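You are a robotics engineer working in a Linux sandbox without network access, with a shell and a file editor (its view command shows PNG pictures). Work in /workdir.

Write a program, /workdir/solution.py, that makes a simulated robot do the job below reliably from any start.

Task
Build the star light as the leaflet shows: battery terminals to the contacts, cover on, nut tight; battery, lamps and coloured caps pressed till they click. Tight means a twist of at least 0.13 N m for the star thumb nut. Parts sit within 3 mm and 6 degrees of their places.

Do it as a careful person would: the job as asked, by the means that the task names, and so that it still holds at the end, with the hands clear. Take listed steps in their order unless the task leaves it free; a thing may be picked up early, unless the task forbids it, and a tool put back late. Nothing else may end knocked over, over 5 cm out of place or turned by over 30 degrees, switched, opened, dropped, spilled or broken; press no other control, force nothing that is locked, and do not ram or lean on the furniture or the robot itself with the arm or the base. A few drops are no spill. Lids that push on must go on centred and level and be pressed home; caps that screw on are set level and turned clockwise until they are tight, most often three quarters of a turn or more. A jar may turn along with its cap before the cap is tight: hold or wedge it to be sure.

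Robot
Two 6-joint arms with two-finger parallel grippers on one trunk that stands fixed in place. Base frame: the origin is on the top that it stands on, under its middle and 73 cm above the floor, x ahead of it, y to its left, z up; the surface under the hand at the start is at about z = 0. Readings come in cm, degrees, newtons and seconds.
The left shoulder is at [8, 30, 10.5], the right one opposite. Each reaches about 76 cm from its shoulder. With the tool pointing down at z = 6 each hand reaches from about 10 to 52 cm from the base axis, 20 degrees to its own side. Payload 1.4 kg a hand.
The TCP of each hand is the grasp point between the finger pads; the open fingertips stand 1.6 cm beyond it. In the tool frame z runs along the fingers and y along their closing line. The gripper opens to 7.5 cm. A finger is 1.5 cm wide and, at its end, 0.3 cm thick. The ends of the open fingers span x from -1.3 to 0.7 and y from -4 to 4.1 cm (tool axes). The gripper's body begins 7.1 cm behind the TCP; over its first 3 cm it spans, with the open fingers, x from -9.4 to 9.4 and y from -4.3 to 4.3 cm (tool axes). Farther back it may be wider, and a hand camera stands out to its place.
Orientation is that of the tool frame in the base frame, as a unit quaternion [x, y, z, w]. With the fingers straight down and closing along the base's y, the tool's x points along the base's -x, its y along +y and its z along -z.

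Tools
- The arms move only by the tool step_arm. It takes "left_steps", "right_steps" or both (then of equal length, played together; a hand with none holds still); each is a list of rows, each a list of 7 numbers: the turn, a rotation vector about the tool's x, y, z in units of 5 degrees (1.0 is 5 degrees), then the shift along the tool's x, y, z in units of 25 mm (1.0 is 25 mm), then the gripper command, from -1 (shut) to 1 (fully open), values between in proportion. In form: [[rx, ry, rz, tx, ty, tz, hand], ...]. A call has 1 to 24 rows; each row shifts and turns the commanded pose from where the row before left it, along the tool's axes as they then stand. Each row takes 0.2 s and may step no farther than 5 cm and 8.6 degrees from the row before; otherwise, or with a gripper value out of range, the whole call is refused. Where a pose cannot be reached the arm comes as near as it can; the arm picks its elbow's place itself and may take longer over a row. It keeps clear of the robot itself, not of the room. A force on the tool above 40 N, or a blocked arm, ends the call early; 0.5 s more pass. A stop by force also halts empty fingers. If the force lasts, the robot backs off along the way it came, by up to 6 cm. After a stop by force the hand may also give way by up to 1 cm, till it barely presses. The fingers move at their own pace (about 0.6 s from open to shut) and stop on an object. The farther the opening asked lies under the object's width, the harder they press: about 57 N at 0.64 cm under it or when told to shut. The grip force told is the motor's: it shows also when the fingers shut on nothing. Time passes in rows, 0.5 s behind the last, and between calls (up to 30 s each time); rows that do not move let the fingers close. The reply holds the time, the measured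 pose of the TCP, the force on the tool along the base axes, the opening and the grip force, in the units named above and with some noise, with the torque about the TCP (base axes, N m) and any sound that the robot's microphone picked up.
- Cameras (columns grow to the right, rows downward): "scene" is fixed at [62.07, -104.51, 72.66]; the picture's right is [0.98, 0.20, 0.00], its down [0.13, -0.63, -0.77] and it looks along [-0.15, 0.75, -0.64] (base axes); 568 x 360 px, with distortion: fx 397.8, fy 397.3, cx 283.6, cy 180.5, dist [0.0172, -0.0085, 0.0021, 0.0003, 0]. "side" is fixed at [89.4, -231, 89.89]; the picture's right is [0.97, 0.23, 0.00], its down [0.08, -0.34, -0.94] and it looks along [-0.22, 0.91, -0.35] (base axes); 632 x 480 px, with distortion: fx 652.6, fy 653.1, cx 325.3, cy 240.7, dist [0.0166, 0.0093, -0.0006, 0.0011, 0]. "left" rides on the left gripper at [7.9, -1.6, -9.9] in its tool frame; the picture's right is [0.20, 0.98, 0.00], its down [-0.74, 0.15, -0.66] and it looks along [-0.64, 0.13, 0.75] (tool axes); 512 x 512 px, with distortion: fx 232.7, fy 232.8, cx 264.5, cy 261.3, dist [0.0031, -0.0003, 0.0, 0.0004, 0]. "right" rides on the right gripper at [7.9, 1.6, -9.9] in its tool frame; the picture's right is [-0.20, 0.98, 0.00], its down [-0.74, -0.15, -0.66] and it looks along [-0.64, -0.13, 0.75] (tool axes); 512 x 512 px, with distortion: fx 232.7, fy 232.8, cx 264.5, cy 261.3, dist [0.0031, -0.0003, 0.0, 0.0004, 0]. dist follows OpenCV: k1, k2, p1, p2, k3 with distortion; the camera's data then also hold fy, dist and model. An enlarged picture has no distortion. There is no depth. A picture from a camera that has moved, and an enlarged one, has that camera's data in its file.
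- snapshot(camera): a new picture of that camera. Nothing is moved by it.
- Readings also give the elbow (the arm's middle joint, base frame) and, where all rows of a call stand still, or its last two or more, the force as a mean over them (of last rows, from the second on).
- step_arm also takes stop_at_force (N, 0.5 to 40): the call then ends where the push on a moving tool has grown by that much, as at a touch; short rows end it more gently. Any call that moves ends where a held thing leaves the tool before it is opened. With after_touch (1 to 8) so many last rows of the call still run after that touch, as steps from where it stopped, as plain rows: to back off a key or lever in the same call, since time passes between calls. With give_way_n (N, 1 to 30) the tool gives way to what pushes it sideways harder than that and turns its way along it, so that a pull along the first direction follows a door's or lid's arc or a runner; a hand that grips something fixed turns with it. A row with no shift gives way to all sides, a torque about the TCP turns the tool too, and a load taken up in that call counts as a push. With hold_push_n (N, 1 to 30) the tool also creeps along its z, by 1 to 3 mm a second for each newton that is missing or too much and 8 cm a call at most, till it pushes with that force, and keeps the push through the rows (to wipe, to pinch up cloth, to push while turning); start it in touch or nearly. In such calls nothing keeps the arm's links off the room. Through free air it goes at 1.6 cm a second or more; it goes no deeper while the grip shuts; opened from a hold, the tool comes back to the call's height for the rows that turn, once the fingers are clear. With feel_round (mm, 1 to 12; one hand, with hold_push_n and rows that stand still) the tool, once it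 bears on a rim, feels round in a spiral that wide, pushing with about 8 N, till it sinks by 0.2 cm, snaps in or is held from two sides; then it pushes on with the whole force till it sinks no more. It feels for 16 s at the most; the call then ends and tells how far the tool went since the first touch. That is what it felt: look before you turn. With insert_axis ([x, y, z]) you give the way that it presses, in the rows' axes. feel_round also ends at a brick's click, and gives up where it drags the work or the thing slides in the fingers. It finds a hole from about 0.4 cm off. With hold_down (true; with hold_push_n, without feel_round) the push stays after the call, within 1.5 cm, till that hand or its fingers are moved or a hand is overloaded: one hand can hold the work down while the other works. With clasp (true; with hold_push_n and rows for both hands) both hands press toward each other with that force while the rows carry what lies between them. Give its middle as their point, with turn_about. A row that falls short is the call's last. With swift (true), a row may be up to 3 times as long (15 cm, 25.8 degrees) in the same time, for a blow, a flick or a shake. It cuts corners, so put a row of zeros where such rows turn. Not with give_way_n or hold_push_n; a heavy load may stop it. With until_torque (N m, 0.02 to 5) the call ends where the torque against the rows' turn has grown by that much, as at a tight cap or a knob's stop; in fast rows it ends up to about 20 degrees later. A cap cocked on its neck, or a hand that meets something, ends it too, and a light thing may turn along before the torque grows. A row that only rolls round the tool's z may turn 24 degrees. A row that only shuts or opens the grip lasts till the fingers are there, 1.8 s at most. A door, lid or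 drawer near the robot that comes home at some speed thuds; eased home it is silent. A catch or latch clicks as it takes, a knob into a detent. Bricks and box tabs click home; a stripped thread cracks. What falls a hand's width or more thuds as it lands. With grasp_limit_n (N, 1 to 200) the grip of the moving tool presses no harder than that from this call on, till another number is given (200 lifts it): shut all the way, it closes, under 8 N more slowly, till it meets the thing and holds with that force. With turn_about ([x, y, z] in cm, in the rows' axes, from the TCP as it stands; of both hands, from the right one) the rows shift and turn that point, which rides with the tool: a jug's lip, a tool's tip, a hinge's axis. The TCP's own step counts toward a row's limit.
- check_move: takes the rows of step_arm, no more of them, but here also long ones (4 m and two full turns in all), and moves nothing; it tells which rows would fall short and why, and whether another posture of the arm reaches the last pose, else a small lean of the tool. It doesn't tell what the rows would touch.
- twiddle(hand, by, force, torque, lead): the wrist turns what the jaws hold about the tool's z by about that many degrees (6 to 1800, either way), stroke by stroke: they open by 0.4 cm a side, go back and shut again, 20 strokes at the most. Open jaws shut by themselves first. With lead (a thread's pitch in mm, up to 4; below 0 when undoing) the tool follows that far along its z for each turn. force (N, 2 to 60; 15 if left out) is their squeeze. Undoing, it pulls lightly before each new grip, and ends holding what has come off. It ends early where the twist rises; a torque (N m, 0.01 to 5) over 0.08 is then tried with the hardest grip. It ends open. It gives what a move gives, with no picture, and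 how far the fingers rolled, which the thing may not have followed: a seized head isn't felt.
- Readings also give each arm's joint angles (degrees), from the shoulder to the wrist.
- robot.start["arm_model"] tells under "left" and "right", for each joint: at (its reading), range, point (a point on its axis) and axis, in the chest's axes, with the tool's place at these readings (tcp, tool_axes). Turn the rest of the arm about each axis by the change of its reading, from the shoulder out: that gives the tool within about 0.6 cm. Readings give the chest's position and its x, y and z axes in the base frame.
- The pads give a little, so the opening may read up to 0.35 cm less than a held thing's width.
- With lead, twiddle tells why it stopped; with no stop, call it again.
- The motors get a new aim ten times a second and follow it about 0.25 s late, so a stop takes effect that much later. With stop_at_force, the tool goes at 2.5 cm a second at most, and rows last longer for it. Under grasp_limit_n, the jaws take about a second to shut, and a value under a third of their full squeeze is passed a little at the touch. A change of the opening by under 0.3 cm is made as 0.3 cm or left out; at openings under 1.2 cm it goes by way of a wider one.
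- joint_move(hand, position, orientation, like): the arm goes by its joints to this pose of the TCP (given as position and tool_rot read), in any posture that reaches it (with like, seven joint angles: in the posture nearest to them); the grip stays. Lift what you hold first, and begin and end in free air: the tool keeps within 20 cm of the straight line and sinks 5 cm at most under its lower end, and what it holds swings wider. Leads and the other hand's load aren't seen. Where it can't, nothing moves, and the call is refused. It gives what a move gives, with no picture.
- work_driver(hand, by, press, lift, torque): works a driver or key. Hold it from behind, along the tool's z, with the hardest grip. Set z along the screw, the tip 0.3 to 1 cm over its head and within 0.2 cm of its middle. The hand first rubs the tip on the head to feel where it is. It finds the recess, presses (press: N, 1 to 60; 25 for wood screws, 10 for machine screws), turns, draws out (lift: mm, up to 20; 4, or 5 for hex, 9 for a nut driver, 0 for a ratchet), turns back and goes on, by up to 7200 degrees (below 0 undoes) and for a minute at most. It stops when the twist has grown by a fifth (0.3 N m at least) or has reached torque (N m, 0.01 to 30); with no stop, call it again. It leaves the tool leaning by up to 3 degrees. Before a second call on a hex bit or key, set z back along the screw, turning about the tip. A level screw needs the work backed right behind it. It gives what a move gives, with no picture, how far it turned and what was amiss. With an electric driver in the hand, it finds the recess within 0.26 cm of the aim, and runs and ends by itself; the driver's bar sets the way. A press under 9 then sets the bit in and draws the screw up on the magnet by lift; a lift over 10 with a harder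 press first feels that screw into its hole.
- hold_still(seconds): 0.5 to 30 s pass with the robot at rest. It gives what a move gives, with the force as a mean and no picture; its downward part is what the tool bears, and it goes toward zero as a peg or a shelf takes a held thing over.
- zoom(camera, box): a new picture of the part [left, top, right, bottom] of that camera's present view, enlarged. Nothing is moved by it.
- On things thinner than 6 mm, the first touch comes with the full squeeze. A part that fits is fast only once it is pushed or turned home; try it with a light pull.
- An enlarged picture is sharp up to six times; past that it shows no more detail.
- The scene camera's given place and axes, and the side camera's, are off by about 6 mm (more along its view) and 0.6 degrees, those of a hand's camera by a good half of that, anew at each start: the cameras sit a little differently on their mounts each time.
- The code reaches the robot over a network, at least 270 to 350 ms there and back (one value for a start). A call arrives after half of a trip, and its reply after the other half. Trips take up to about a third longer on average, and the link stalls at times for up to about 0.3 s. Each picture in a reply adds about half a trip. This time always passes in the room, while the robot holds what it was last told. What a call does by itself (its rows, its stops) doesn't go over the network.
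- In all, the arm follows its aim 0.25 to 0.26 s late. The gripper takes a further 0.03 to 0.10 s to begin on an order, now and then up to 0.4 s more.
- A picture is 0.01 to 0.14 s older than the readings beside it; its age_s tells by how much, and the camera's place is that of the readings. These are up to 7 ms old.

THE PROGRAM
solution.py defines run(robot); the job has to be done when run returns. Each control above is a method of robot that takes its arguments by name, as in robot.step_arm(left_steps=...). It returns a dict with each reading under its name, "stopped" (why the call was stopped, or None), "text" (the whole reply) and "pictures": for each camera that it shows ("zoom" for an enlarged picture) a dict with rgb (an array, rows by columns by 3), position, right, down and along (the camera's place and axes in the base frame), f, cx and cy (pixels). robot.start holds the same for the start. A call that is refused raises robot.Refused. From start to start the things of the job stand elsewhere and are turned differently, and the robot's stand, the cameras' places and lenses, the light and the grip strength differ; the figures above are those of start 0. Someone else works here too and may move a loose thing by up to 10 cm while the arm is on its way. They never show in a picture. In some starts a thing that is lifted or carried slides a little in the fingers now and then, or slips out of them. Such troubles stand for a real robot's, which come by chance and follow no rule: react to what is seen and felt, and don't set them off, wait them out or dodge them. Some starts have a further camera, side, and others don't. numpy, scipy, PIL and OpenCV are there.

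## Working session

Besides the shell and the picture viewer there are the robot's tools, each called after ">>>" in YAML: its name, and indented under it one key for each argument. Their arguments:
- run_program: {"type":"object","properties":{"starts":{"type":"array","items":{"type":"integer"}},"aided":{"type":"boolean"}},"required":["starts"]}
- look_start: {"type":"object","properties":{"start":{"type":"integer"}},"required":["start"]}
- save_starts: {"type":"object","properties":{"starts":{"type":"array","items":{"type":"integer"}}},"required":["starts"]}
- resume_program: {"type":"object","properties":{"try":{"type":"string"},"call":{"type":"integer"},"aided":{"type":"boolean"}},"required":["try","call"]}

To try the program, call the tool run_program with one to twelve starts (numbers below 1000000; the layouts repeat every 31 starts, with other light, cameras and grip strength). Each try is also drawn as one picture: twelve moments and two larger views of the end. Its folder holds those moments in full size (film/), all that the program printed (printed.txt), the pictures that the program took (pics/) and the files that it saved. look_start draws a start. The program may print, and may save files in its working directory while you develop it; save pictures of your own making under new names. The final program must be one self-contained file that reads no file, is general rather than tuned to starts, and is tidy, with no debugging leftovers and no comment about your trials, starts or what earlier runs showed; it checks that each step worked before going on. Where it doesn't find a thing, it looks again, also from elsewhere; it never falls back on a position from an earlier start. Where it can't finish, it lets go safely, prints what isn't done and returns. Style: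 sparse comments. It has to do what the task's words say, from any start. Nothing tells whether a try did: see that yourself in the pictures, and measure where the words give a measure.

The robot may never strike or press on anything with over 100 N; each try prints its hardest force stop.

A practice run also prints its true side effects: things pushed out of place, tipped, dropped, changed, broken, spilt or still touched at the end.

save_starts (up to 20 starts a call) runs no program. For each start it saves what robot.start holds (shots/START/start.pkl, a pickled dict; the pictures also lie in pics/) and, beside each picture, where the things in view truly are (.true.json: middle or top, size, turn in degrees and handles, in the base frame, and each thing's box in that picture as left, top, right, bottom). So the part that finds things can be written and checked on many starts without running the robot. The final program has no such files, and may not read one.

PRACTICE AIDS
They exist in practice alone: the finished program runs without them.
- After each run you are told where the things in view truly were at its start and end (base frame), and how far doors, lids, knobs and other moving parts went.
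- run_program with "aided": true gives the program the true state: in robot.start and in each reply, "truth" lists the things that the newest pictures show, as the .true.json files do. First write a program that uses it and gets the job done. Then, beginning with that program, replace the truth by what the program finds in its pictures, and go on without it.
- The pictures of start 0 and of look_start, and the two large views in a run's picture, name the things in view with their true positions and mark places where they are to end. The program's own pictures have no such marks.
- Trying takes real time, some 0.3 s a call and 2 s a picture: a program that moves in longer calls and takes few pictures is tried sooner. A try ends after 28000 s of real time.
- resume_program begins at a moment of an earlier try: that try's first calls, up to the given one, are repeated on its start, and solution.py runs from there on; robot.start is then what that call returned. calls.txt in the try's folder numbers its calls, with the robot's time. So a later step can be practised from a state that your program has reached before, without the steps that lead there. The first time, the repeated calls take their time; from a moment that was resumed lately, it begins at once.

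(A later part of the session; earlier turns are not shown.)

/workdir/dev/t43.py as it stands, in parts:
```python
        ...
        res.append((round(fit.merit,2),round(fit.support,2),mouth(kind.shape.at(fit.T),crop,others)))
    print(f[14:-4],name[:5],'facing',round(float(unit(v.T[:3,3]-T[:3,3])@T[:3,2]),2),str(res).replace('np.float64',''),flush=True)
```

>>> run_program:
  starts: [124,125,126,127,128,130,132,133,134,135,136,138]

```text
start 124: the program ran to its end; ended at 1558 s after 873 calls; force stops 0; side effects: none; picture: runs/044_start124/film.png
truly, at the start (base frame, cm): star battery cover middle [17.3, -11.6, 2.1], turned -49.0 degrees; block battery middle [11.7, -1.4, 1.8], turned 172.0 degrees; star thumb nut middle [27.4, 8.8, 1.6], turned 165.0 degrees; push-in lamp middle [25.6, 4.4, 1.7], turned -118.0 degrees; red lamp cap middle [60.3, -46.2, 2.8], turned -68.0 degrees; push-in lamp middle [20.9, 7.4, 1.7], turned -173.0 degrees; green lamp cap middle [72.0, -33.8, 2.8], turned 165.0 degrees; push-in lamp middle [15.9, 6.1, 0.8], turned -105.0 degrees; yellow lamp cap middle [62.6, -58.0, 1.9], turned 76.0 degrees; push-in lamp middle [21.9, 2.8, 1.7], turned -26.0 degrees; blue lamp cap middle [48.4, -44.5, 2.8], turned 5.0 degrees; push-in lamp middle [40.8, 7.4, 1.7], turned 104.0 degrees; pink lamp cap middle [64.6, -35.6, 2.8], turned 45.0 degrees; kraft party bag middle [46.0, 20.4, 6.0]; favour jar lid middle [57.6, 8.1, 8.1], turned 135.0 degrees; favour jar middle [57.6, 8.1, 4.3], turned 135.0 degrees
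truly, at the end (base frame, cm): star battery cover middle [42.5, -18.2, 3.6], turned -44.0 degrees; block battery middle [41.9, -17.5, 3.4], turned -45.0 degrees; star thumb nut middle [44.5, -20.1, 5.5], turned -131.0 degrees; push-in lamp middle [50.4, -22.2, 4.2], turned -76.0 degrees; red lamp cap middle [48.8, -12.0, 4.8], turned 37.0 degrees; push-in lamp middle [48.8, -12.0, 4.2], turned 138.0 degrees; green lamp cap middle [50.4, -22.2, 4.8], turned 174.0 degrees; push-in lamp middle [33.8, -19.5, 4.2], turned -21.0 degrees; yellow lamp cap middle [41.1, -26.9, 4.8], turned -43.0 degrees; push-in lamp middle [38.5, -10.3, 4.2], turned 159.0 degrees; blue lamp cap middle [33.8, -19.5, 4.8], turned 33.0 degrees; push-in lamp middle [41.1, -26.9, 4.2], turned -94.0 degrees; pink lamp cap middle [38.5, -10.3, 4.8], turned 131.0 degrees; star light case middle [43.6, -17.1, 3.3], turned -45.0 degrees; star light kit board middle [43.4, -17.4, 1.1], turned -45.0 degrees; favour box middle [10.5, 58.2, 3.3], turned 50.0 degrees
trouble: stopped on the way: stopped in row 1 (right hand): the held thing left the tool; the commanded pose is now the measured one
trouble: the nut slipped out
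trouble: the lamp is not home
The star light is built.

start 125: the program ran to its end; ended at 1528 s after 875 calls; force stops 0; side effects: none; picture: runs/044_start125/film.png
truly, at the start (base frame, cm): star battery cover middle [25.5, 4.0, 2.1], turned 128.0 degrees; block battery middle [15.8, -4.7, 1.8], turned -141.0 degrees; star thumb nut middle [18.0, -13.3, 1.6], turned 26.0 degrees; push-in lamp middle [20.5, -1.1, 1.7], turned -64.0 degrees; red lamp cap middle [50.7, -41.9, 2.8], turned -103.0 degrees; push-in lamp middle [35.2, -0.6, 1.7], turned -36.0 degrees; green lamp cap middle [52.9, -34.4, 2.8], turned 146.0 degrees; push-in lamp middle [20.0, -6.5, 1.7], turned -16.0 degrees; yellow lamp cap middle [59.0, -29.5, 2.8], turned -13.0 degrees; push-in lamp middle [32.8, 18.8, 0.8], turned 74.0 degrees; blue lamp cap middle [55.6, -47.4, 2.8], turned -100.0 degrees; push-in lamp middle [26.7, 10.2, 1.7], turned -99.0 degrees; pink lamp cap middle [68.9, -36.5, 2.8], turned 176.0 degrees; kraft party bag middle [45.8, 23.3, 6.5]; star light case middle [43.6, -17.2, 3.3], turned -45.0 degrees; star light kit board middle [43.3, -17.5, 1.1], turned -45.0 degrees
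truly, at the end (base frame, cm): star battery cover middle [42.5, -18.3, 3.6], turned -45.0 degrees; block battery middle [42.0, -17.6, 3.4], turned -44.0 degrees; star thumb nut middle [44.6, -20.2, 5.5], turned 92.0 degrees; push-in lamp middle [34.0, -19.7, 4.2], turned -32.0 degrees; red lamp cap middle [48.8, -12.0, 4.8], turned 34.0 degrees; push-in lamp middle [41.3, -26.9, 4.2], turned -80.0 degrees; green lamp cap middle [50.5, -22.2, 4.8], turned 177.0 degrees; push-in lamp middle [50.5, -22.2, 4.2], turned -178.0 degrees; yellow lamp cap middle [41.3, -26.9, 4.8], turned 109.0 degrees; push-in lamp middle [38.6, -10.4, 4.2], turned -29.0 degrees; blue lamp cap middle [34.0, -19.7, 4.8], turned 165.0 degrees; push-in lamp middle [48.8, -12.0, 4.2], turned 173.0 degrees; pink lamp cap middle [38.6, -10.4, 4.8], turned 73.0 degrees; star light case middle [43.7, -17.2, 3.3], turned -45.0 degrees; star light kit board middle [43.4, -17.5, 1.1], turned -45.0 degrees; favour box middle [10.5, 58.2, 3.3], turned 50.0 degrees
truly, parts that move: car drawer slides from 0 (shut) to 375 (open) mm: 0 at the start, 0 to 0 on the way, 0 at the end
The star light is built.

start 126: the program ran to its end; ended at 1457 s after 825 calls; force stops 0; side effects: none; picture: runs/044_start126/film.png
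truly, at the start (base frame, cm): star battery cover middle [18.6, 3.2, 2.1], turned -34.0 degrees; block battery middle [26.7, -5.3, 1.8], turned -32.0 degrees; star thumb nut middle [32.0, -2.5, 1.6], turned 29.0 degrees; push-in lamp middle [24.0, 9.8, 1.7], turned -137.0 degrees; red lamp cap middle [68.1, -49.6, 1.9], turned -13.0 degrees; push-in lamp middle [14.5, -6.5, 1.7], turned -98.0 degrees; green lamp cap middle [73.9, -33.6, 2.8], turned -52.0 degrees; push-in lamp middle [31.3, 5.3, 1.7], turned -7.0 degrees; yellow lamp cap middle [65.8, -29.6, 2.8], turned -68.0 degrees; push-in lamp middle [29.3, 15.5, 1.7], turned -147.0 degrees; blue lamp cap middle [54.8, -49.4, 2.8], turned 169.0 degrees; push-in lamp middle [37.9, 14.3, 0.8], turned -130.0 degrees; pink lamp cap middle [66.8, -21.9, 2.8], turned -133.0 degrees; kraft party bag middle [46.3, 19.4, 5.9]; star light case middle [43.6, -17.2, 3.3], turned -45.0 degrees; star light kit board middle [43.3, -17.5, 1.1], turned -45.0 degrees
truly, at the end (base frame, cm): star battery cover middle [42.7, -18.2, 3.6], turned -45.0 degrees; block battery middle [42.1, -17.6, 3.4], turned -45.0 degrees; star thumb nut middle [44.8, -20.2, 5.5], turned -179.0 degrees; push-in lamp middle [41.4, -26.9, 4.2], turned -87.0 degrees; red lamp cap middle [49.0, -12.0, 4.8], turned -67.0 degrees; push-in lamp middle [34.1, -19.7, 4.2], turned 133.0 degrees; green lamp cap middle [50.6, -22.2, 4.8], turned 155.0 degrees; push-in lamp middle [49.0, -12.0, 4.2], turned 139.0 degrees; yellow lamp cap middle [41.4, -26.9, 4.8], turned 174.0 degrees; push-in lamp middle [50.6, -22.2, 4.2], turned -23.0 degrees; blue lamp cap middle [34.1, -19.7, 4.8], turned 46.0 degrees; push-in lamp middle [38.8, -10.4, 4.2], turned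 -79.0 degrees; pink lamp cap middle [38.8, -10.4, 4.8], turned 53.0 degrees; star light case middle [43.9, -17.2, 3.3], turned -45.0 degrees; star light kit board middle [43.4, -17.5, 1.1], turned -45.0 degrees; favour box middle [10.5, 58.2, 3.3], turned 50.0 degrees
trouble: the green cap is not home
The star light is built.

start 127: the program ran to its end; ended at 1670 s after 927 calls; force stops 0; side effects: none; picture: runs/044_start127/film.png
truly, at the start (base frame, cm): star battery cover middle [21.3, 1.6, 2.1], turned -69.0 degrees; block battery middle [24.5, 10.4, 1.8], turned 139.0 degrees; star thumb nut middle [21.2, -13.9, 1.6], turned -93.0 degrees; push-in lamp middle [12.5, -0.8, 1.7], turned -85.0 degrees; red lamp cap middle [63.5, -45.1, 2.8], turned -173.0 degrees; push-in lamp middle [33.5, -2.5, 1.7], turned 18.0 degrees; green lamp cap middle [49.0, -42.7, 2.8], turned 99.0 degrees; push-in lamp middle [33.2, 18.4, 0.8], turned -96.0 degrees; yellow lamp cap middle [66.0, -38.3, 2.8], turned 27.0 degrees; push-in lamp middle [27.0, -8.6, 1.7], turned -111.0 degrees; blue lamp cap middle [56.3, -34.2, 2.8], turned 118.0 degrees; push-in lamp middle [19.5, -5.5, 1.7], turned -97.0 degrees; pink lamp cap middle [71.1, -34.0, 2.8], turned 29.0 degrees; kraft party bag middle [45.4, 23.2, 5.9]; star light case middle [43.6, -17.2, 3.3], turned -45.0 degrees; star light kit board middle [43.3, -17.5, 1.1], turned -45.0 degrees
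truly, at the end (base frame, cm): star battery cover middle [42.4, -18.3, 3.6], turned -45.0 degrees; block battery middle [41.9, -17.6, 3.4], turned -45.0 degrees; star thumb nut middle [44.5, -20.3, 5.5], turned -88.0 degrees; push-in lamp middle [38.5, -10.4, 4.2], turned 110.0 degrees; red lamp cap middle [48.8, -12.0, 4.8], turned 53.0 degrees; push-in lamp middle [50.4, -22.3, 4.2], turned -88.0 degrees; green lamp cap middle [50.4, -22.3, 4.8], turned 146.0 degrees; push-in lamp middle [41.2, -27.0, 4.2], turned 36.0 degrees; yellow lamp cap middle [41.2, -27.0, 4.8], turned 153.0 degrees; push-in lamp middle [48.8, -12.0, 4.2], turned -80.0 degrees; blue lamp cap middle [33.8, -19.6, 4.8], turned 37.0 degrees; push-in lamp middle [33.8, -19.6, 4.2], turned 129.0 degrees; pink lamp cap middle [38.5, -10.4, 4.8], turned 137.0 degrees; star light case middle [43.6, -17.2, 3.3], turned -45.0 degrees; star light kit board middle [43.4, -17.4, 1.1], turned -45.0 degrees; favour box middle [10.5, 58.1, 3.3], turned 50.0 degrees
trouble: the pink cap slipped out
The star light is built.

start 128: the program ran to its end; ended at 1594 s after 929 calls; force stops 0; side effects: none; picture: runs/044_start128/film.png
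truly, at the start (base frame, cm): star battery cover middle [12.7, -4.0, 2.1], turned 25.0 degrees; block battery middle [23.8, -6.6, 1.8], turned -99.0 degrees; star thumb nut middle [16.7, -11.7, 1.6], turned 141.0 degrees; push-in lamp middle [31.3, 15.2, 1.7], turned -31.0 degrees; red lamp cap middle [58.2, -39.7, 2.8], turned -102.0 degrees; push-in lamp middle [35.1, 12.4, 1.7], turned -126.0 degrees; green lamp cap middle [43.9, -43.1, 2.3], turned 140.0 degrees; push-in lamp middle [44.3, 8.3, 0.8], turned -147.0 degrees; yellow lamp cap middle [64.1, -23.5, 2.8], turned 28.0 degrees; push-in lamp middle [28.3, 5.9, 1.7], turned -31.0 degrees; blue lamp cap middle [54.6, -48.8, 2.8], turned 159.0 degrees; push-in lamp middle [35.6, 1.0, 1.7], turned 176.0 degrees; pink lamp cap middle [73.0, -27.7, 2.8], turned -141.0 degrees; kraft party bag middle [44.4, 20.9, 5.9]; star light case middle [43.6, -17.2, 3.3], turned -45.0 degrees; star light kit board middle [43.3, -17.5, 1.1], turned -45.0 degrees
truly, at the end (base frame, cm): star battery cover middle [42.7, -18.2, 3.6], turned -45.0 degrees; block battery middle [42.0, -17.6, 3.4], turned -44.0 degrees; star thumb nut middle [44.7, -20.2, 5.5], turned -137.0 degrees; push-in lamp middle [38.6, -10.4, 4.2], turned 130.0 degrees; red lamp cap middle [48.9, -12.0, 4.8], turned 34.0 degrees; push-in lamp middle [41.3, -26.9, 4.2], turned -123.0 degrees; green lamp cap middle [50.5, -22.2, 4.8], turned -164.0 degrees; push-in lamp middle [50.5, -22.2, 4.2], turned 41.0 degrees; yellow lamp cap middle [41.3, -26.9, 4.8], turned 173.0 degrees; push-in lamp middle [48.9, -12.0, 4.2], turned -10.0 degrees; blue lamp cap middle [34.0, -19.6, 4.8], turned -146.0 degrees; push-in lamp middle [34.0, -19.6, 4.2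], turned 142.0 degrees; pink lamp cap middle [38.6, -10.4, 4.8], turned 109.0 degrees; star light case middle [43.7, -17.2, 3.3], turned -45.0 degrees; star light kit board middle [43.4, -17.4, 1.1], turned -45.0 degrees; favour box middle [10.5, 58.1, 3.3], turned 50.0 degrees
trouble: the lamp is not home
trouble: stopped on the way: stopped in row 5 (right hand): the held thing left the tool; the commanded pose is now the measured one
trouble: the blue cap was not gripped
trouble: the blue cap was not gripped
trouble: the fingers did not get down to the pink cap
The star light is built.

start 130: the program ran to its end; ended at 1458 s after 849 calls; force stops 0; side effects: none; picture: runs/044_start130/film.png
truly, at the start (base frame, cm): star battery cover middle [24.1, 7.0, 2.1], turned 116.0 degrees; block battery middle [13.3, -12.0, 1.4], turned 151.0 degrees; star thumb nut middle [25.0, -3.0, 1.6], turned 138.0 degrees; push-in lamp middle [12.6, -4.5, 1.7], turned -59.0 degrees; red lamp cap middle [63.3, -57.8, 1.9], turned 15.0 degrees; push-in lamp middle [25.0, 17.4, 0.8], turned -35.0 degrees; green lamp cap middle [71.2, -31.6, 2.8], turned -125.0 degrees; push-in lamp middle [20.7, -14.1, 1.7], turned -81.0 degrees; yellow lamp cap middle [65.6, -39.8, 2.8], turned 65.0 degrees; push-in lamp middle [31.3, 3.7, 1.7], turned -32.0 degrees; blue lamp cap middle [47.2, -41.3, 2.8], turned 32.0 degrees; push-in lamp middle [41.4, 11.5, 0.8], turned -175.0 degrees; pink lamp cap middle [61.3, -31.2, 2.8], turned -70.0 degrees; kraft party bag middle [45.3, 22.5, 5.9]; star light case middle [43.6, -17.2, 3.3], turned -45.0 degrees; star light kit board middle [43.3, -17.5, 1.1], turned -45.0 degrees
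truly, at the end (base frame, cm): star battery cover middle [42.6, -18.3, 3.6], turned -44.0 degrees; block battery middle [42.0, -17.6, 3.4], turned -45.0 degrees; star thumb nut middle [44.7, -20.2, 5.5], turned -86.0 degrees; push-in lamp middle [34.0, -19.7, 4.2], turned 126.0 degrees; red lamp cap middle [48.9, -12.0, 4.8], turned -104.0 degrees; push-in lamp middle [50.5, -22.2, 4.2], turned 11.0 degrees; green lamp cap middle [50.5, -22.2, 4.8], turned -173.0 degrees; push-in lamp middle [38.6, -10.5, 4.2], turned 170.0 degrees; yellow lamp cap middle [41.4, -27.0, 4.8], turned -169.0 degrees; push-in lamp middle [48.9, -12.0, 4.2], turned 111.0 degrees; blue lamp cap middle [34.0, -19.7, 4.8], turned 121.0 degrees; push-in lamp middle [41.4, -27.0, 4.2], turned 16.0 degrees; pink lamp cap middle [38.6, -10.5, 4.8], turned 38.0 degrees; star light case middle [43.7, -17.2, 3.3], turned -45.0 degrees; star light kit board middle [43.4, -17.5, 1.1], turned -45.0 degrees; favour box middle [10.5, 58.2, 3.3], turned 50.0 degrees
trouble: the lamp is not home
The star light is built.

start 132: the simulator could not run this start; take another

start 133: the program ran to its end; ended at 1490 s after 840 calls; force stops 0; side effects: none; picture: runs/044_start133/film.png
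truly, at the start (base frame, cm): star battery cover middle [25.8, -2.6, 2.1], turned -137.0 degrees; block battery middle [25.4, 10.1, 1.8], turned 120.0 degrees; star thumb nut middle [32.8, 14.7, 1.6], turned -49.0 degrees; push-in lamp middle [43.7, 8.9, 0.8], turned 30.0 degrees; red lamp cap middle [50.1, -44.4, 2.8], turned -53.0 degrees; push-in lamp middle [34.9, 2.2, 1.7], turned -72.0 degrees; green lamp cap middle [72.8, -33.5, 2.8], turned 110.0 degrees; push-in lamp middle [11.1, -6.9, 1.7], turned -66.0 degrees; yellow lamp cap middle [64.5, -37.9, 2.8], turned -164.0 degrees; push-in lamp middle [16.1, -10.0, 1.7], turned -162.0 degrees; blue lamp cap middle [58.0, -33.9, 2.8], turned 35.0 degrees; push-in lamp middle [20.4, 6.9, 1.7], turned 21.0 degrees; pink lamp cap middle [67.0, -55.3, 1.9], turned 96.0 degrees; kraft party bag middle [45.5, 22.2, 5.9]; favour jar lid middle [57.6, 8.1, 8.1], turned 135.0 degrees; favour jar middle [57.6, 8.1, 4.3], turned 135.0 degrees
truly, at the end (base frame, cm): star battery cover middle [42.4, -18.3, 3.6], turned -45.0 degrees; block battery middle [41.9, -17.7, 3.4], turned -46.0 degrees; star thumb nut middle [44.5, -20.3, 5.5], turned -115.0 degrees; push-in lamp middle [38.5, -10.5, 4.2], turned 21.0 degrees; red lamp cap middle [48.7, -12.1, 4.8], turned 27.0 degrees; push-in lamp middle [41.1, -27.0, 4.2], turned -100.0 degrees; green lamp cap middle [50.4, -22.3, 4.8], turned 136.0 degrees; push-in lamp middle [48.7, -12.1, 4.2], turned 126.0 degrees; yellow lamp cap middle [41.1, -27.0, 4.8], turned -171.0 degrees; push-in lamp middle [50.4, -22.3, 4.2], turned -114.0 degrees; blue lamp cap middle [33.8, -19.7, 4.8], turned 22.0 degrees; push-in lamp middle [33.8, -19.7, 4.2], turned -90.0 degrees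; pink lamp cap middle [38.5, -10.5, 4.8], turned 142.0 degrees; star light case middle [43.6, -17.2, 3.3], turned -45.0 degrees; star light kit board middle [43.4, -17.4, 1.1], turned -45.0 degrees; favour box middle [10.5, 58.1, 3.3], turned 50.0 degrees
The star light is built.

start 134: the program ran to its end; ended at 1359 s after 803 calls; force stops 0; side effects: none; picture: runs/044_start134/film.png
truly, at the start (base frame, cm): star battery cover middle [26.4, 1.6, 2.1], turned -45.0 degrees; block battery middle [15.3, 2.3, 1.8], turned -38.0 degrees; star thumb nut middle [20.6, -0.1, 1.6], turned -41.0 degrees; push-in lamp middle [29.9, 6.6, 1.7], turned -13.0 degrees; red lamp cap middle [69.3, -35.6, 2.8], turned -90.0 degrees; push-in lamp middle [21.3, 11.8, 0.8], turned 159.0 degrees; green lamp cap middle [61.2, -29.9, 2.8], turned -109.0 degrees; push-in lamp middle [20.3, -18.3, 1.0], turned -164.0 degrees; yellow lamp cap middle [62.0, -40.7, 2.8], turned -50.0 degrees; push-in lamp middle [14.5, -4.6, 1.7], turned -113.0 degrees; blue lamp cap middle [53.1, -35.3, 2.8], turned -78.0 degrees; push-in lamp middle [18.9, -13.0, 1.7], turned 34.0 degrees; pink lamp cap middle [56.9, -43.5, 2.8], turned -60.0 degrees; kraft party bag middle [45.5, 23.0, 6.5]; star light case middle [43.6, -17.2, 3.3], turned -45.0 degrees; star light kit board middle [43.3, -17.5, 1.1], turned -45.0 degrees
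truly, at the end (base frame, cm): star battery cover middle [42.6, -18.2, 3.6], turned -45.0 degrees; block battery middle [42.1, -17.6, 3.4], turned -44.0 degrees; star thumb nut middle [44.7, -20.2, 5.5], turned 102.0 degrees; push-in lamp middle [38.7, -10.4, 4.2], turned 170.0 degrees; red lamp cap middle [48.9, -12.0, 4.8], turned -163.0 degrees; push-in lamp middle [50.6, -22.2, 4.2], turned -18.0 degrees; green lamp cap middle [50.6, -22.2, 4.8], turned -160.0 degrees; push-in lamp middle [41.4, -26.9, 4.2], turned -81.0 degrees; yellow lamp cap middle [41.4, -26.9, 4.8], turned 172.0 degrees; push-in lamp middle [48.9, -12.0, 4.2], turned -134.0 degrees; blue lamp cap middle [34.0, -19.6, 4.8], turned 166.0 degrees; push-in lamp middle [34.0, -19.6, 4.2], turned 142.0 degrees; pink lamp cap middle [38.7, -10.4, 4.8], turned 42.0 degrees; star light case middle [43.8, -17.1, 3.3], turned -45.0 degrees; star light kit board middle [43.4, -17.5, 1.1], turned -45.0 degrees; favour box middle [10.5, 58.1, 3.3], turned 50.0 degrees
truly, parts that move: car drawer slides from 0 (shut) to 375 (open) mm: 0 at the start, 0 to 0 on the way, 0 at the end
The star light is built.

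start 135: the program ran to its end; ended at 1547 s after 902 calls; force stops 0; side effects: none; picture: runs/044_start135/film.png
truly, at the start (base frame, cm): star battery cover middle [26.4, 1.6, 2.1], turned -45.0 degrees; block battery middle [18.1, 6.7, 1.5], turned 11.0 degrees; star thumb nut middle [32.8, 15.1, 1.6], turned -141.0 degrees; push-in lamp middle [13.2, 2.4, 0.8], turned 115.0 degrees; red lamp cap middle [73.9, -40.2, 2.3], turned -9.0 degrees; push-in lamp middle [17.0, -7.5, 1.7], turned 6.0 degrees; green lamp cap middle [48.4, -41.9, 2.8], turned 81.0 degrees; push-in lamp middle [40.5, 13.4, 0.8], turned -129.0 degrees; yellow lamp cap middle [62.7, -28.1, 2.8], turned -19.0 degrees; push-in lamp middle [29.9, -6.2, 1.7], turned -73.0 degrees; blue lamp cap middle [56.8, -41.1, 2.8], turned 111.0 degrees; push-in lamp middle [30.2, 3.7, 1.7], turned -55.0 degrees; pink lamp cap middle [58.3, -48.2, 2.8], turned -140.0 degrees; kraft party bag middle [45.8, 23.2, 6.5]; star light case middle [43.6, -17.2, 3.3], turned -45.0 degrees; star light kit board middle [43.3, -17.5, 1.1], turned -45.0 degrees
truly, at the end (base frame, cm): star battery cover middle [42.6, -18.3, 3.6], turned -45.0 degrees; block battery middle [42.0, -17.6, 3.4], turned -45.0 degrees; star thumb nut middle [44.6, -20.2, 5.5], turned -47.0 degrees; push-in lamp middle [50.5, -22.2, 4.2], turned 9.0 degrees; red lamp cap middle [48.8, -12.0, 4.8], turned -7.0 degrees; push-in lamp middle [38.6, -10.4, 4.2], turned 111.0 degrees; green lamp cap middle [50.5, -22.2, 4.8], turned 175.0 degrees; push-in lamp middle [41.3, -27.0, 4.2], turned -82.0 degrees; yellow lamp cap middle [41.3, -27.0, 4.8], turned 165.0 degrees; push-in lamp middle [48.8, -12.0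, 4.2], turned -49.0 degrees; blue lamp cap middle [33.9, -19.7, 4.8], turned 56.0 degrees; pink lamp cap middle [38.6, -10.4, 4.8], turned 54.0 degrees; star light case middle [43.7, -17.2, 3.3], turned -45.0 degrees; star light kit board middle [43.4, -17.5, 1.1], turned -45.0 degrees; favour box middle [10.5, 58.2, 3.3], turned 50.0 degrees; favour jar lid middle [57.6, 8.1, 8.1], turned 135.0 degrees
truly, parts that move: car drawer slides from 0 (shut) to 375 (open) mm: 0 at the start, 0 to 0 on the way, 0 at the end
The star light is built.

start 136: the program ran to its end; ended at 1505 s after 886 calls; force stops 0; side effects: none; picture: runs/044_start136/film.png
truly, at the start (base frame, cm): star battery cover middle [15.2, 0.8, 2.1], turned 72.0 degrees; block battery middle [22.2, -7.4, 1.8], turned -49.0 degrees; star thumb nut middle [19.7, -13.1, 1.6], turned -80.0 degrees; push-in lamp middle [33.2, 16.7, 0.8], turned 45.0 degrees; red lamp cap middle [48.0, -41.5, 2.8], turned 78.0 degrees; push-in lamp middle [23.1, 7.3, 1.7], turned -137.0 degrees; green lamp cap middle [63.1, -29.6, 2.8], turned 39.0 degrees; push-in lamp middle [29.6, 5.8, 1.7], turned -11.0 degrees; yellow lamp cap middle [67.4, -39.5, 2.8], turned -153.0 degrees; push-in lamp middle [16.7, -7.6, 1.7], turned -111.0 degrees; blue lamp cap middle [56.1, -34.0, 2.8], turned 170.0 degrees; push-in lamp middle [23.6, -2.9, 1.7], turned -22.0 degrees; pink lamp cap middle [71.2, -31.6, 2.8], turned 1.0 degrees; kraft party bag middle [45.3, 22.3, 5.9]; star light case middle [43.6, -17.2, 3.3], turned -45.0 degrees; star light kit board middle [43.3, -17.5, 1.1], turned -45.0 degrees
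truly, at the end (base frame, cm): star battery cover middle [42.6, -18.1, 3.6], turned -45.0 degrees; block battery middle [42.0, -17.5, 3.4], turned -45.0 degrees; star thumb nut middle [44.7, -20.1, 5.5], turned -18.0 degrees; push-in lamp middle [41.4, -26.8, 4.2], turned -1.0 degrees; red lamp cap middle [48.8, -11.8, 4.8], turned 129.0 degrees; push-in lamp middle [34.0, -19.6, 4.2], turned 130.0 degrees; green lamp cap middle [50.5, -22.1, 4.8], turned -171.0 degrees; push-in lamp middle [50.5, -22.1, 4.2], turned -55.0 degrees; yellow lamp cap middle [41.4, -26.8, 4.8], turned 171.0 degrees; push-in lamp middle [48.8, -11.8, 4.2], turned -129.0 degrees; blue lamp cap middle [34.0, -19.6, 4.8], turned 45.0 degrees; push-in lamp middle [38.6, -10.3, 4.2], turned 172.0 degrees; pink lamp cap middle [38.6, -10.3, 4.8], turned 16.0 degrees; star light case middle [43.7, -17.1, 3.3], turned -44.0 degrees; star light kit board middle [43.4, -17.4, 1.1], turned -45.0 degrees; favour box middle [10.5, 58.2, 3.3], turned 50.0 degrees
truly, parts that move: car drawer slides from 0 (shut) to 375 (open) mm: 0 at the start, 0 to 0 on the way, 0 at the end
The star light is built.

start 138: the program ran to its end; ended at 1776 s after 975 calls; force stops 0; side effects: none; picture: runs/044_start138/film.png
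truly, at the start (base frame, cm): star battery cover middle [19.9, 1.7, 2.1], turned -39.0 degrees; block battery middle [18.1, -11.0, 1.8], turned 114.0 degrees; star thumb nut middle [26.0, 4.0, 1.6], turned 88.0 degrees; push-in lamp middle [28.8, -1.9, 1.7], turned -71.0 degrees; red lamp cap middle [50.1, -46.0, 2.8], turned 138.0 degrees; push-in lamp middle [34.1, 16.2, 0.8], turned 9.0 degrees; green lamp cap middle [78.9, -42.9, 1.9], turned 68.0 degrees; push-in lamp middle [38.0, 7.4, 1.7], turned -142.0 degrees; yellow lamp cap middle [58.1, -43.5, 2.8], turned -141.0 degrees; push-in lamp middle [10.4, -2.7, 1.7], turned -64.0 degrees; blue lamp cap middle [69.1, -27.5, 2.8], turned 54.0 degrees; push-in lamp middle [60.5, -26.8, 1.7], turned -98.0 degrees; pink lamp cap middle [60.2, -57.6, 1.9], turned -2.0 degrees; kraft party bag middle [46.3, 19.4, 5.9]; favour jar lid middle [57.6, 8.1, 8.1], turned 135.0 degrees; favour jar middle [57.6, 8.1, 4.3], turned 135.0 degrees
truly, at the end (base frame, cm): star battery cover middle [42.5, -18.1, 3.6], turned -44.0 degrees; block battery middle [42.0, -17.5, 3.4], turned -44.0 degrees; star thumb nut middle [44.6, -20.1, 5.5], turned -118.0 degrees; push-in lamp middle [48.8, -11.9, 4.2], turned -71.0 degrees; red lamp cap middle [48.8, -11.9, 4.8], turned 141.0 degrees; push-in lamp middle [38.6, -10.4, 4.2], turned -113.0 degrees; green lamp cap middle [50.5, -22.1, 4.8], turned 12.0 degrees; push-in lamp middle [41.3, -26.9, 4.2], turned -140.0 degrees; yellow lamp cap middle [41.3, -26.9, 4.8], turned 172.0 degrees; push-in lamp middle [34.0, -19.6, 4.2], turned 135.0 degrees; blue lamp cap middle [34.0, -19.6, 4.8], turned 38.0 degrees; push-in lamp middle [50.5, -22.1, 4.2], turned -82.0 degrees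; pink lamp cap middle [38.6, -10.4, 4.8], turned -153.0 degrees; star light case middle [43.7, -17.1, 3.3], turned -45.0 degrees; star light kit board middle [43.4, -17.4, 1.1], turned -45.0 degrees; favour box middle [10.5, 58.2, 3.3], turned 50.0 degrees
trouble: the lamp did not go in
trouble: the fingers did not get down to the lamp
trouble: the lamp was not gripped
trouble: the green cap was not gripped
The star light is built.
```

```bash
cd /workdir; python3 dev/t74.py 44 | tail -24; grep -c "SOUND heard snap" runs/044_start*/log.txt; ./L 044_start135 "" 160 | grep "CHECKPOINT\|TROUBLE\|sits lamp\|SOUND" | tail -50
```

```text
044_start124 
     hand 0.26 x0.18 y-0.02 v0.02 p-0.22 z1.84; (or 0.79 v0.85) 
     !he way: stopped in row 1 (right hand): the held thing left the tool; the commanded pose is now the measured one 
     hand 0.59 x0.09 y0.07 v0.02 p-1.77 z1.7; (or 0.63 v0.28) sz-0.13 H0.26 P10 P17 SNAP P24 sz-0.1 sits p0.74 r-1.38
044_start125 
     hand 0.64 x-0.09 y0.01 v0.09 p0.37 z1.59; sz-0.14 H0.11 P10 SNAP P17 sz-0.09 sits p-0.06 r0.4
044_start126 
     hand 0.64 x0.18 y0.02 v-0. p-0.09 z1.67; sz-0.11 H-0.0 SNAP P10 sits p0.59 r-3.32
044_start127 
     hand 0.64 x-0.26 y0. v0.02 p0.4 z1.61; sz-0.19 SNAP H-0.19 sits p0.48 r-1.65
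044_start128 
     hand 0.55 x0.07 y0.03 v0.08 p0.57 z1.65; (or 0.62 v0.28) sz-0.17 SNAP H0.03 sits p-0.63 r2.74
044_start130 
     hand 0.62 x-0.17 y-0.03 v-0.08 p-0.38 z1.59; sz-0.14 H0.79 H-0.0 P10 SNAP P17 sz-0.01 sits p0.7 r0.56
044_start133 
     hand 0.63 x-0.18 y0.01 v-0.01 p0.71 z1.74; sz-0.04 H-0.08 P10 SNAP P17 sz-0.05 sits p1.09 r-0.87
044_start134 
     hand 0.56 x-0.21 y-0.06 v-0.02 p-0.51 z1.38; (or 0.69 v-0.05) sz-0.16 H0.27 P10 P17 P24 SNAP sz-0.1 sits p0.2 r0.
044_start135 
     hand 0.62 x0.03 y0.05 v0.06 p-0.22 z1.67; sz-0.06 H0.03 P10 SNAP P17 sz-0.06 sits p0.13 r0.19
044_start136 
     hand 0.61 x-0.03 y0.01 v0.06 p0.06 z1.7; sz-0.11 H0.15 P10 SNAP P17 sz-0.03 sits p0.25 r0.32
044_start138 
     hand 0.61 x-0.05 y-0. v0.05 p-0.16 z1.6; sz-0.23 H0.09 P10 SNAP P17 sz-0.14 sits p0.35 r-1.61
runs/044_start124/log.txt:12
runs/044_start125/log.txt:11
runs/044_start126/log.txt:11
runs/044_start127/log.txt:11
runs/044_start128/log.txt:11
runs/044_start130/log.txt:11
runs/044_start133/log.txt:11
runs/044_start134/log.txt:11
runs/044_start135/log.txt:11
runs/044_start136/log.txt:11
runs/044_start138/log.txt:11
[402 726s] SOUND heard snap
[408 732s] sits lamp 0.69 0.7 [-0.03 -0.04 0.1 -0.14 -0.52 -0.09]
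[408 732s] CHECKPOINT ['lamp']
[427 766s] CHECKPOINT ['lamp']
[441 791s] CHECKPOINT ['lamp']
[456 812s] CHECKPOINT ['lamp']
[460 818s] sits lamp 0.73 0.82 [ 0.01 0.04 0.11 -0.02 -0.68 -0.25]
[469 830s] SOUND heard snap
[475 836s] sits lamp 0.71 0.85 [-0.01 0.01 0.05 -0.16 -0.82 0.15]
[475 836s] CHECKPOINT ['lamp']
[494 869s] CHECKPOINT ['lamp']
[504 885s] CHECKPOINT ['lamp']
[518 905s] CHECKPOINT ['lamp']
[522 910s] sits lamp 0.68 0.76 [-0.02 0.01 0.15 -0.07 -0.45 -0.06]
[532 925s] SOUND heard snap
[538 931s] sits lamp 0.74 0.78 [-0.01 -0.01 0.04 -0.29 0.34 -0.28]
[538 931s] CHECKPOINT ['lamp']
[557 966s] CHECKPOINT ['lamp']
[567 983s] CHECKPOINT ['lamp']
[583 1006s] CHECKPOINT ['lamp']
[587 1010s] sits lamp 0.83 0.77 [-0. 0.01 0.21 -0.25 -0.5 -0.06]
[594 1021s] SOUND heard snap
[600 1026s] sits lamp 0.79 0.84 [-0.01 0.02 0.09 -0.56 -0.56 0.08]
[600 1026s] CHECKPOINT ['lamp']
[610 1048s] CHECKPOINT ['lamp']
[628 1075s] CHECKPOINT ['lamp']
[639 1090s] SOUND heard snap
[645 1095s] CHECKPOINT ['pink cap']
[661 1133s] CHECKPOINT ['pink cap']
[672 1158s] CHECKPOINT ['pink cap']
[688 1182s] CHECKPOINT ['pink cap']
[697 1196s] SOUND heard snap
[703 1202s] CHECKPOINT ['pink cap']
[718 1235s] CHECKPOINT ['pink cap']
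[729 1260s] CHECKPOINT ['pink cap']
[748 1288s] CHECKPOINT ['pink cap']
[757 1302s] SOUND heard snap
[763 1307s] CHECKPOINT ['pink cap']
[781 1345s] CHECKPOINT ['pink cap']
[793 1366s] CHECKPOINT ['pink cap']
[813 1394s] CHECKPOINT ['pink cap']
[823 1408s] SOUND heard snap
[829 1413s] CHECKPOINT ['pink cap']
[838 1436s] CHECKPOINT ['pink cap']
[842 1439s] CHECKPOINT ['pink cap']
[857 1476s] CHECKPOINT ['pink cap']
[869 1498s] CHECKPOINT ['pink cap']
[887 1524s] CHECKPOINT ['pink cap']
[895 1537s] SOUND heard snap
[901 1543s] CHECKPOINT ['pink cap']
```

```bash
cd /workdir; for s in 124 126 127 128 130 138; do echo == $s; grep -n "TROUBLE" runs/044_start$s/log.txt | cut -c1-200; done; grep -h "SOUND" runs/044_start*/log.txt | sed 's/.*SOUND//' | sort | uniq -c
```

```text
== 124
57:[82 186s] TROUBLE stopped on the way: stopped in row 1 (right hand): the held thing left the tool; the commanded pose is now the measured one
143:[185 351s] TROUBLE the nut slipped out
321:[482 910s] TROUBLE the lamp is not home
== 126
535:[745 1325s] TROUBLE the green cap is not home
== 127
627:[874 1586s] TROUBLE the pink cap slipped out
== 128
234:[370 681s] TROUBLE the lamp is not home
487:[684 1195s] TROUBLE stopped on the way: stopped in row 5 (right hand): the held thing left the tool; the commanded pose is now the measured one
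500:[700 1224s] TROUBLE the blue cap was not gripped
513:[718 1254s] TROUBLE the blue cap was not gripped
575:[797 1380s] TROUBLE the fingers did not get down to the pink cap
== 130
295:[451 819s] TROUBLE the lamp is not home
== 138
196:[325 648s] TROUBLE the lamp did not go in
292:[442 855s] TROUBLE the fingers did not get down to the lamp
413:[597 1129s] TROUBLE the lamp was not gripped
673:[915 1681s] TROUBLE the green cap was not gripped
      1  heard pop
    122  heard snap
```

```bash
cd /workdir; F='lower\|  dip \|CHECKP\|fingers'; grep -n "pop" runs/044_start124/log.txt; sed -n 300,345p runs/044_start124/log.txt | sed 's/np.float64//g; s/  */ /g' | grep -v "$F" | cut -c1-170; echo; sed -n 218,250p runs/044_start128/log.txt | sed 's/np.float64//g; s/  */ /g' | grep -v "$F" | cut -c1-170; echo; sed -n 280,310p runs/044_start130/log.txt | sed 's/np.float64//g; s/  */ /g' | grep -v "$F" | cut -c1-170; echo;  sed -n 518,550p runs/044_start126/log.txt | sed 's/np.float64//g; s/  */ /g' | grep -v "$F" | cut -c1-170
```

```text
317:[477 906s]    SOUND heard pop
[457 875s] dip [ 0.06 -0.04 0. ] 0.36
[458 876s] dip [-0.01 0.01 0. ] 0.28
[459 878s] sink 0.6 [-0.09 -0. 0.73] 0.77 [-1.2 0.2 1.5]
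[460 879s] dipped [-0.1 0.03 0.39] 0.43 [-0.7 -0.2 1.4]
[461 881s] sunk [-0.22 0.22 0.08] 0.29 [-2.5 -3.2 7.5]
[467 888s] sight 0.79 699 [-0.01 0.07 -0.22 -0.34 0.04 0.13]
[467 888s] sits lamp 0.77 0.83 [0. 0.02 0.14 0.06 0.33 0.17]
[472 896s] at grip [-0.1 -0.06 -0.25] [ 0.9 -0.49 0.18] [6.7 0.2 1.4]
[473 898s] closed 1.44 1.57 33.0 [ 0.12 -0.05 -0.19]
[474 900s] press 10 [8.37 2.94 4.85] [ 2.6 -1.1 12.5] 1.44
[475 902s] press 17 [8.36 2.91 4.67] [ 1.6 -2.9 18.4] 1.44
[476 904s] SOUND heard snap
[476 904s] press 24 [8.3 2.83 4.5 ] [-1.6 -3. 23.3] 1.44
[477 906s] SOUND heard pop
[478 908s] SOUND heard snap
[482 910s] sight 0.78 691 [-0.03 0.14 -0.18 -0.27 0.05 0.09]
[482 910s] sits lamp 0.76 0.81 [-0. 0.03 0.07 -0.02 0.33 0.36]
[482 910s] TROUBLE the lamp is not home
[488 920s] sight 0.82 532 [-0.05 0.08 -0.27 -0.34 0. 0.31]
[488 920s] sits lamp 0.74 0.68 [-0.04 -0.01 0.11 0.04 -0.16 0.01]
[492 927s] pressed [-0.02 0.01 0.02]
[497 931s] sight 0.83 536 [-0.04 0.06 -0.26 -0.34 0.07 0.17]
[497 931s] sits lamp 0.77 0.78 [-0.04 -0.02 0.13 -0.09 -0.24 0.03]
[497 931s] CHOOSE lamp [ 9.2 18.08]
[501 938s] confirm lamp 0.67 0.68 [0. 0.07 0.03 0.36 0.09 0.01] [-29.52 0.59 1.68] [-1. 0. -0.01]
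[501 938s] plan lamp 8.8 open 3.17 width 1.57 False tool z [ 0. -0.01 -1. ] y [-0.95 -0.31 -0. ] [-0.02 0.07 -0. -0. 0.08 0.53]
[506 948s] at grip [-0. -0.05 0.04] [ 0.08 0.68 -0.44] [0.2 1.1 1.3]
[507 950s] deep [ 0.01 -0.09 -0.63] [-0.5 1.1 6. ]
[509 953s] deep [-0.08 -0.1 -0.62] [-1. -1.1 5.5]
[510 954s] closed 1.44 1.57 29.4 [-0.06 -0.08 -0.62]
[511 956s] set down lamp 2.8 [-25. -3. 1.68] [-1. 0. 0.] [ 0.01 0. -1. ] [-1. -0. 0.]
[516 966s] CHOOSE lamp [ 3.73 18.49]

[354 656s] sight 0.79 574 [ 0.14 0.05 -0.26 -0.3 0.2 0.06]
[354 656s] sits lamp 0.76 0.79 [-0.01 -0.02 0.21 -0.39 -0.02 -0.09]
[358 662s] at grip [-0. 0.02 0.02] [-0.56 0.6 -0.87] [-0.4 0.3 1.9]
[359 664s] closed 1.39 1.57 30.8 [-0.09 0.05 -0.13]
[360 666s] press 10 [-8.2 2.81 5.16] [-4. -2.2 9.6] 1.39
[361 668s] press 17 [-8.21 2.78 5.09] [-3.3 -0.9 15. ] 1.39
[362 670s] press 24 [-8.21 2.62 4.73] [ 0.7 2.6 22.5] 1.39
[363 672s] press 30 [-8.23 2.49 4.36] [ 1.3 1.9 29.2] 1.39
[364 674s] press 30 [-8.26 2.49 4.22] [ 1.3 3.5 31.3] 1.39
[366 678s] SOUND heard snap
[370 681s] sight 0.78 554 [ 0.18 0.02 -0.18 -0.27 0.1 0.22]
[370 681s] sits lamp 0.74 0.74 [ 0.03 -0.03 0.1 -0.32 0.2 -0.24]
[370 681s] TROUBLE the lamp is not home
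[376 688s] sight 0.84 545 [-0. 0.2 -0.17 -0.3 0.07 0.53]
[376 688s] sits lamp 0.76 0.82 [ 0.02 -0.02 0.05 0.06 0.36 -0.07]
[382 697s] pressed [0.04 0.12 0.43]
[387 701s] sight 0.84 541 [ 0.03 0.13 -0.18 -0.36 0.02 0.52]
[387 701s] sits lamp 0.8 0.81 [ 0.02 -0.02 0.04 -0.07 0.56 -0.05]
[387 701s] CHOOSE lamp [ 4.56 11.22 11. ]
[391 707s] cand lamp [-12.16 12.75 1.67] lamp 0.2 2
[392 707s] confirm lamp 0.74 0.72 [ 0.07 0.03 -0.12 0.54 -0.11 0.01] [-18.37 8.69 1.6 ] [-1. 0. 0.01]
[392 707s] plan lamp 4.1 open 3.17 width 1.57 True tool z [-0.42 0.48 -0.77] y [-0.76 -0.65 -0. ] [-0.1 -0.03 0.08 0.3 0.06 0.36]

[435 796s] sight 0.81 885 [ 0.33 0.19 -0.1 -0.05 -0.12 -0.21]
[435 796s] sits lamp 0.78 0.84 [ 0. -0.03 0.17 -0.6 0.04 0.03]
[439 802s] at grip [ 0.07 -0.02 -0.02] [-0.15 -0.07 0.14] [-0.5 0.8 2.4]
[440 803s] closed 1.44 1.57 29.9 [ 0.08 -0.03 -0.15]
[441 805s] press 10 [-4.84 -7.01 5.3 ] [-0.4 1.4 10. ] 1.44
[442 807s] press 17 [-4.89 -7. 5.21] [ 0.3 0.6 17.2] 1.44
[443 809s] press 24 [-4.9 -7.09 4.86] [ 1.2 2.1 23.3] 1.41
[444 811s] press 30 [-4.97 -7.27 4.48] [ 2.4 2.5 29.8] 1.44
[445 813s] press 30 [-5.01 -7.29 4.45] [ 3.1 2.8 32.3] 1.44
[451 819s] sight 0.81 917 [ 0.26 0.19 -0.05 -0.06 -0.14 -0.04]
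[451 819s] sits lamp 0.74 0.75 [ 0.02 0. 0.15 -0.59 -0.01 0.2 ]
[451 819s] TROUBLE the lamp is not home
[457 826s] sight 0.78 919 [ 0.3 0.18 -0.13 -0.14 -0.2 -0.11]
[457 826s] sits lamp 0.72 0.78 [ 0.03 -0. 0.16 -0.52 0.09 0.26]
[461 832s] press 10 [-4.86 -6.88 7.11] [-1. 0.5 9.6] 0.06
[462 834s] press 17 [-4.86 -6.88 7.04] [-1.4 -0.7 15.5] 0.06
[463 836s] SOUND heard snap
[463 836s] press 24 [-4.95 -6.99 6.74] [ 0.4 1.1 23.7] 0.06
[464 838s] pressed [ 0.1 0.23 -0.03]
[469 842s] sight 0.78 908 [ 0.31 0.06 -0.08 -0.2 -0.31 -0.14]
[469 842s] sits lamp 0.8 0.82 [ 0.01 -0. 0.08 -0.41 0.09 0.13]
[469 842s] CHOOSE lamp [20.3 9.12]
[473 849s] confirm lamp 0.44 0.46 [ 0.11 0.15 -0.14 0.43 -0.06 0. ] [-21.72 20.03 0.67] [-1. 0. -0.01]

[723 1294s] sunk [-0.14 0.19 0.08] 0.24 [-0.6 -1.1 6.1]
[729 1301s] sight 0.81 554 [-0.01 0.21 -0.07 -0.29 0.24 0.17]
[729 1301s] sits green cap 0.63 0.44 [ 0.01 0. 0.13 -1.95 -1.22 0.13]
[735 1311s] press 10 [8.47 2.79 8.43] [ 2.2 -2. 12.4] 0.0
[736 1313s] press 17 [8.43 2.83 8.31] [ 0.3 -3.9 16.6] 0.0
[737 1315s] press 24 [8.34 2.9 8.1 ] [-4.4 -7.4 24.9] 0.0
[738 1317s] press 30 [8.24 2.82 7.5 ] [-4.2 -7.8 31.2] 0.0
[739 1319s] press 30 [8.25 2.82 7.48] [-3.7 -9.1 31.4] 0.0
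[740 1321s] pressed [-0.16 0.2 -0.09]
[745 1325s] sight 0.79 552 [-0. 0.22 -0.15 -0.34 0.21 0.31]
[745 1325s] sits green cap 0.62 0.42 [ 0.05 0.01 0.11 -1.42 -0.96 -0.06]
[745 1325s] TROUBLE the green cap is not home
[750 1331s] sight 0.78 542 [ 0.07 0.21 -0.05 -0.3 0.24 0.22]
[750 1331s] sits green cap 0.6 0.41 [ 0.06 0.01 0.1 -1.23 -0.51 -0.04]
[754 1338s] press 10 [8.58 2.78 8.42] [-3. -2.9 11.5] 0.0
[755 1340s] press 17 [8.51 2.92 8.31] [-0.8 -3.9 18.1] 0.0
[756 1342s] press 24 [8.47 2.87 8.12] [-3.1 -7.3 23.7] 0.0
[757 1344s] SOUND heard snap
[757 1344s] press 30 [8.38 2.61 7.39] [ -3.8 -11.3 30.8] 0.0
[758 1346s] pressed [-0.13 0.04 -0.19]
[763 1350s] sight 0.8 547 [-0.05 0.19 -0.14 -0.45 0.34 0.44]
[763 1350s] sits green cap 0.57 0.37 [ 0.01 0.02 -0.02 -0.35 0.31 0.24]
[763 1350s] CHOOSE red cap [16.44]
```

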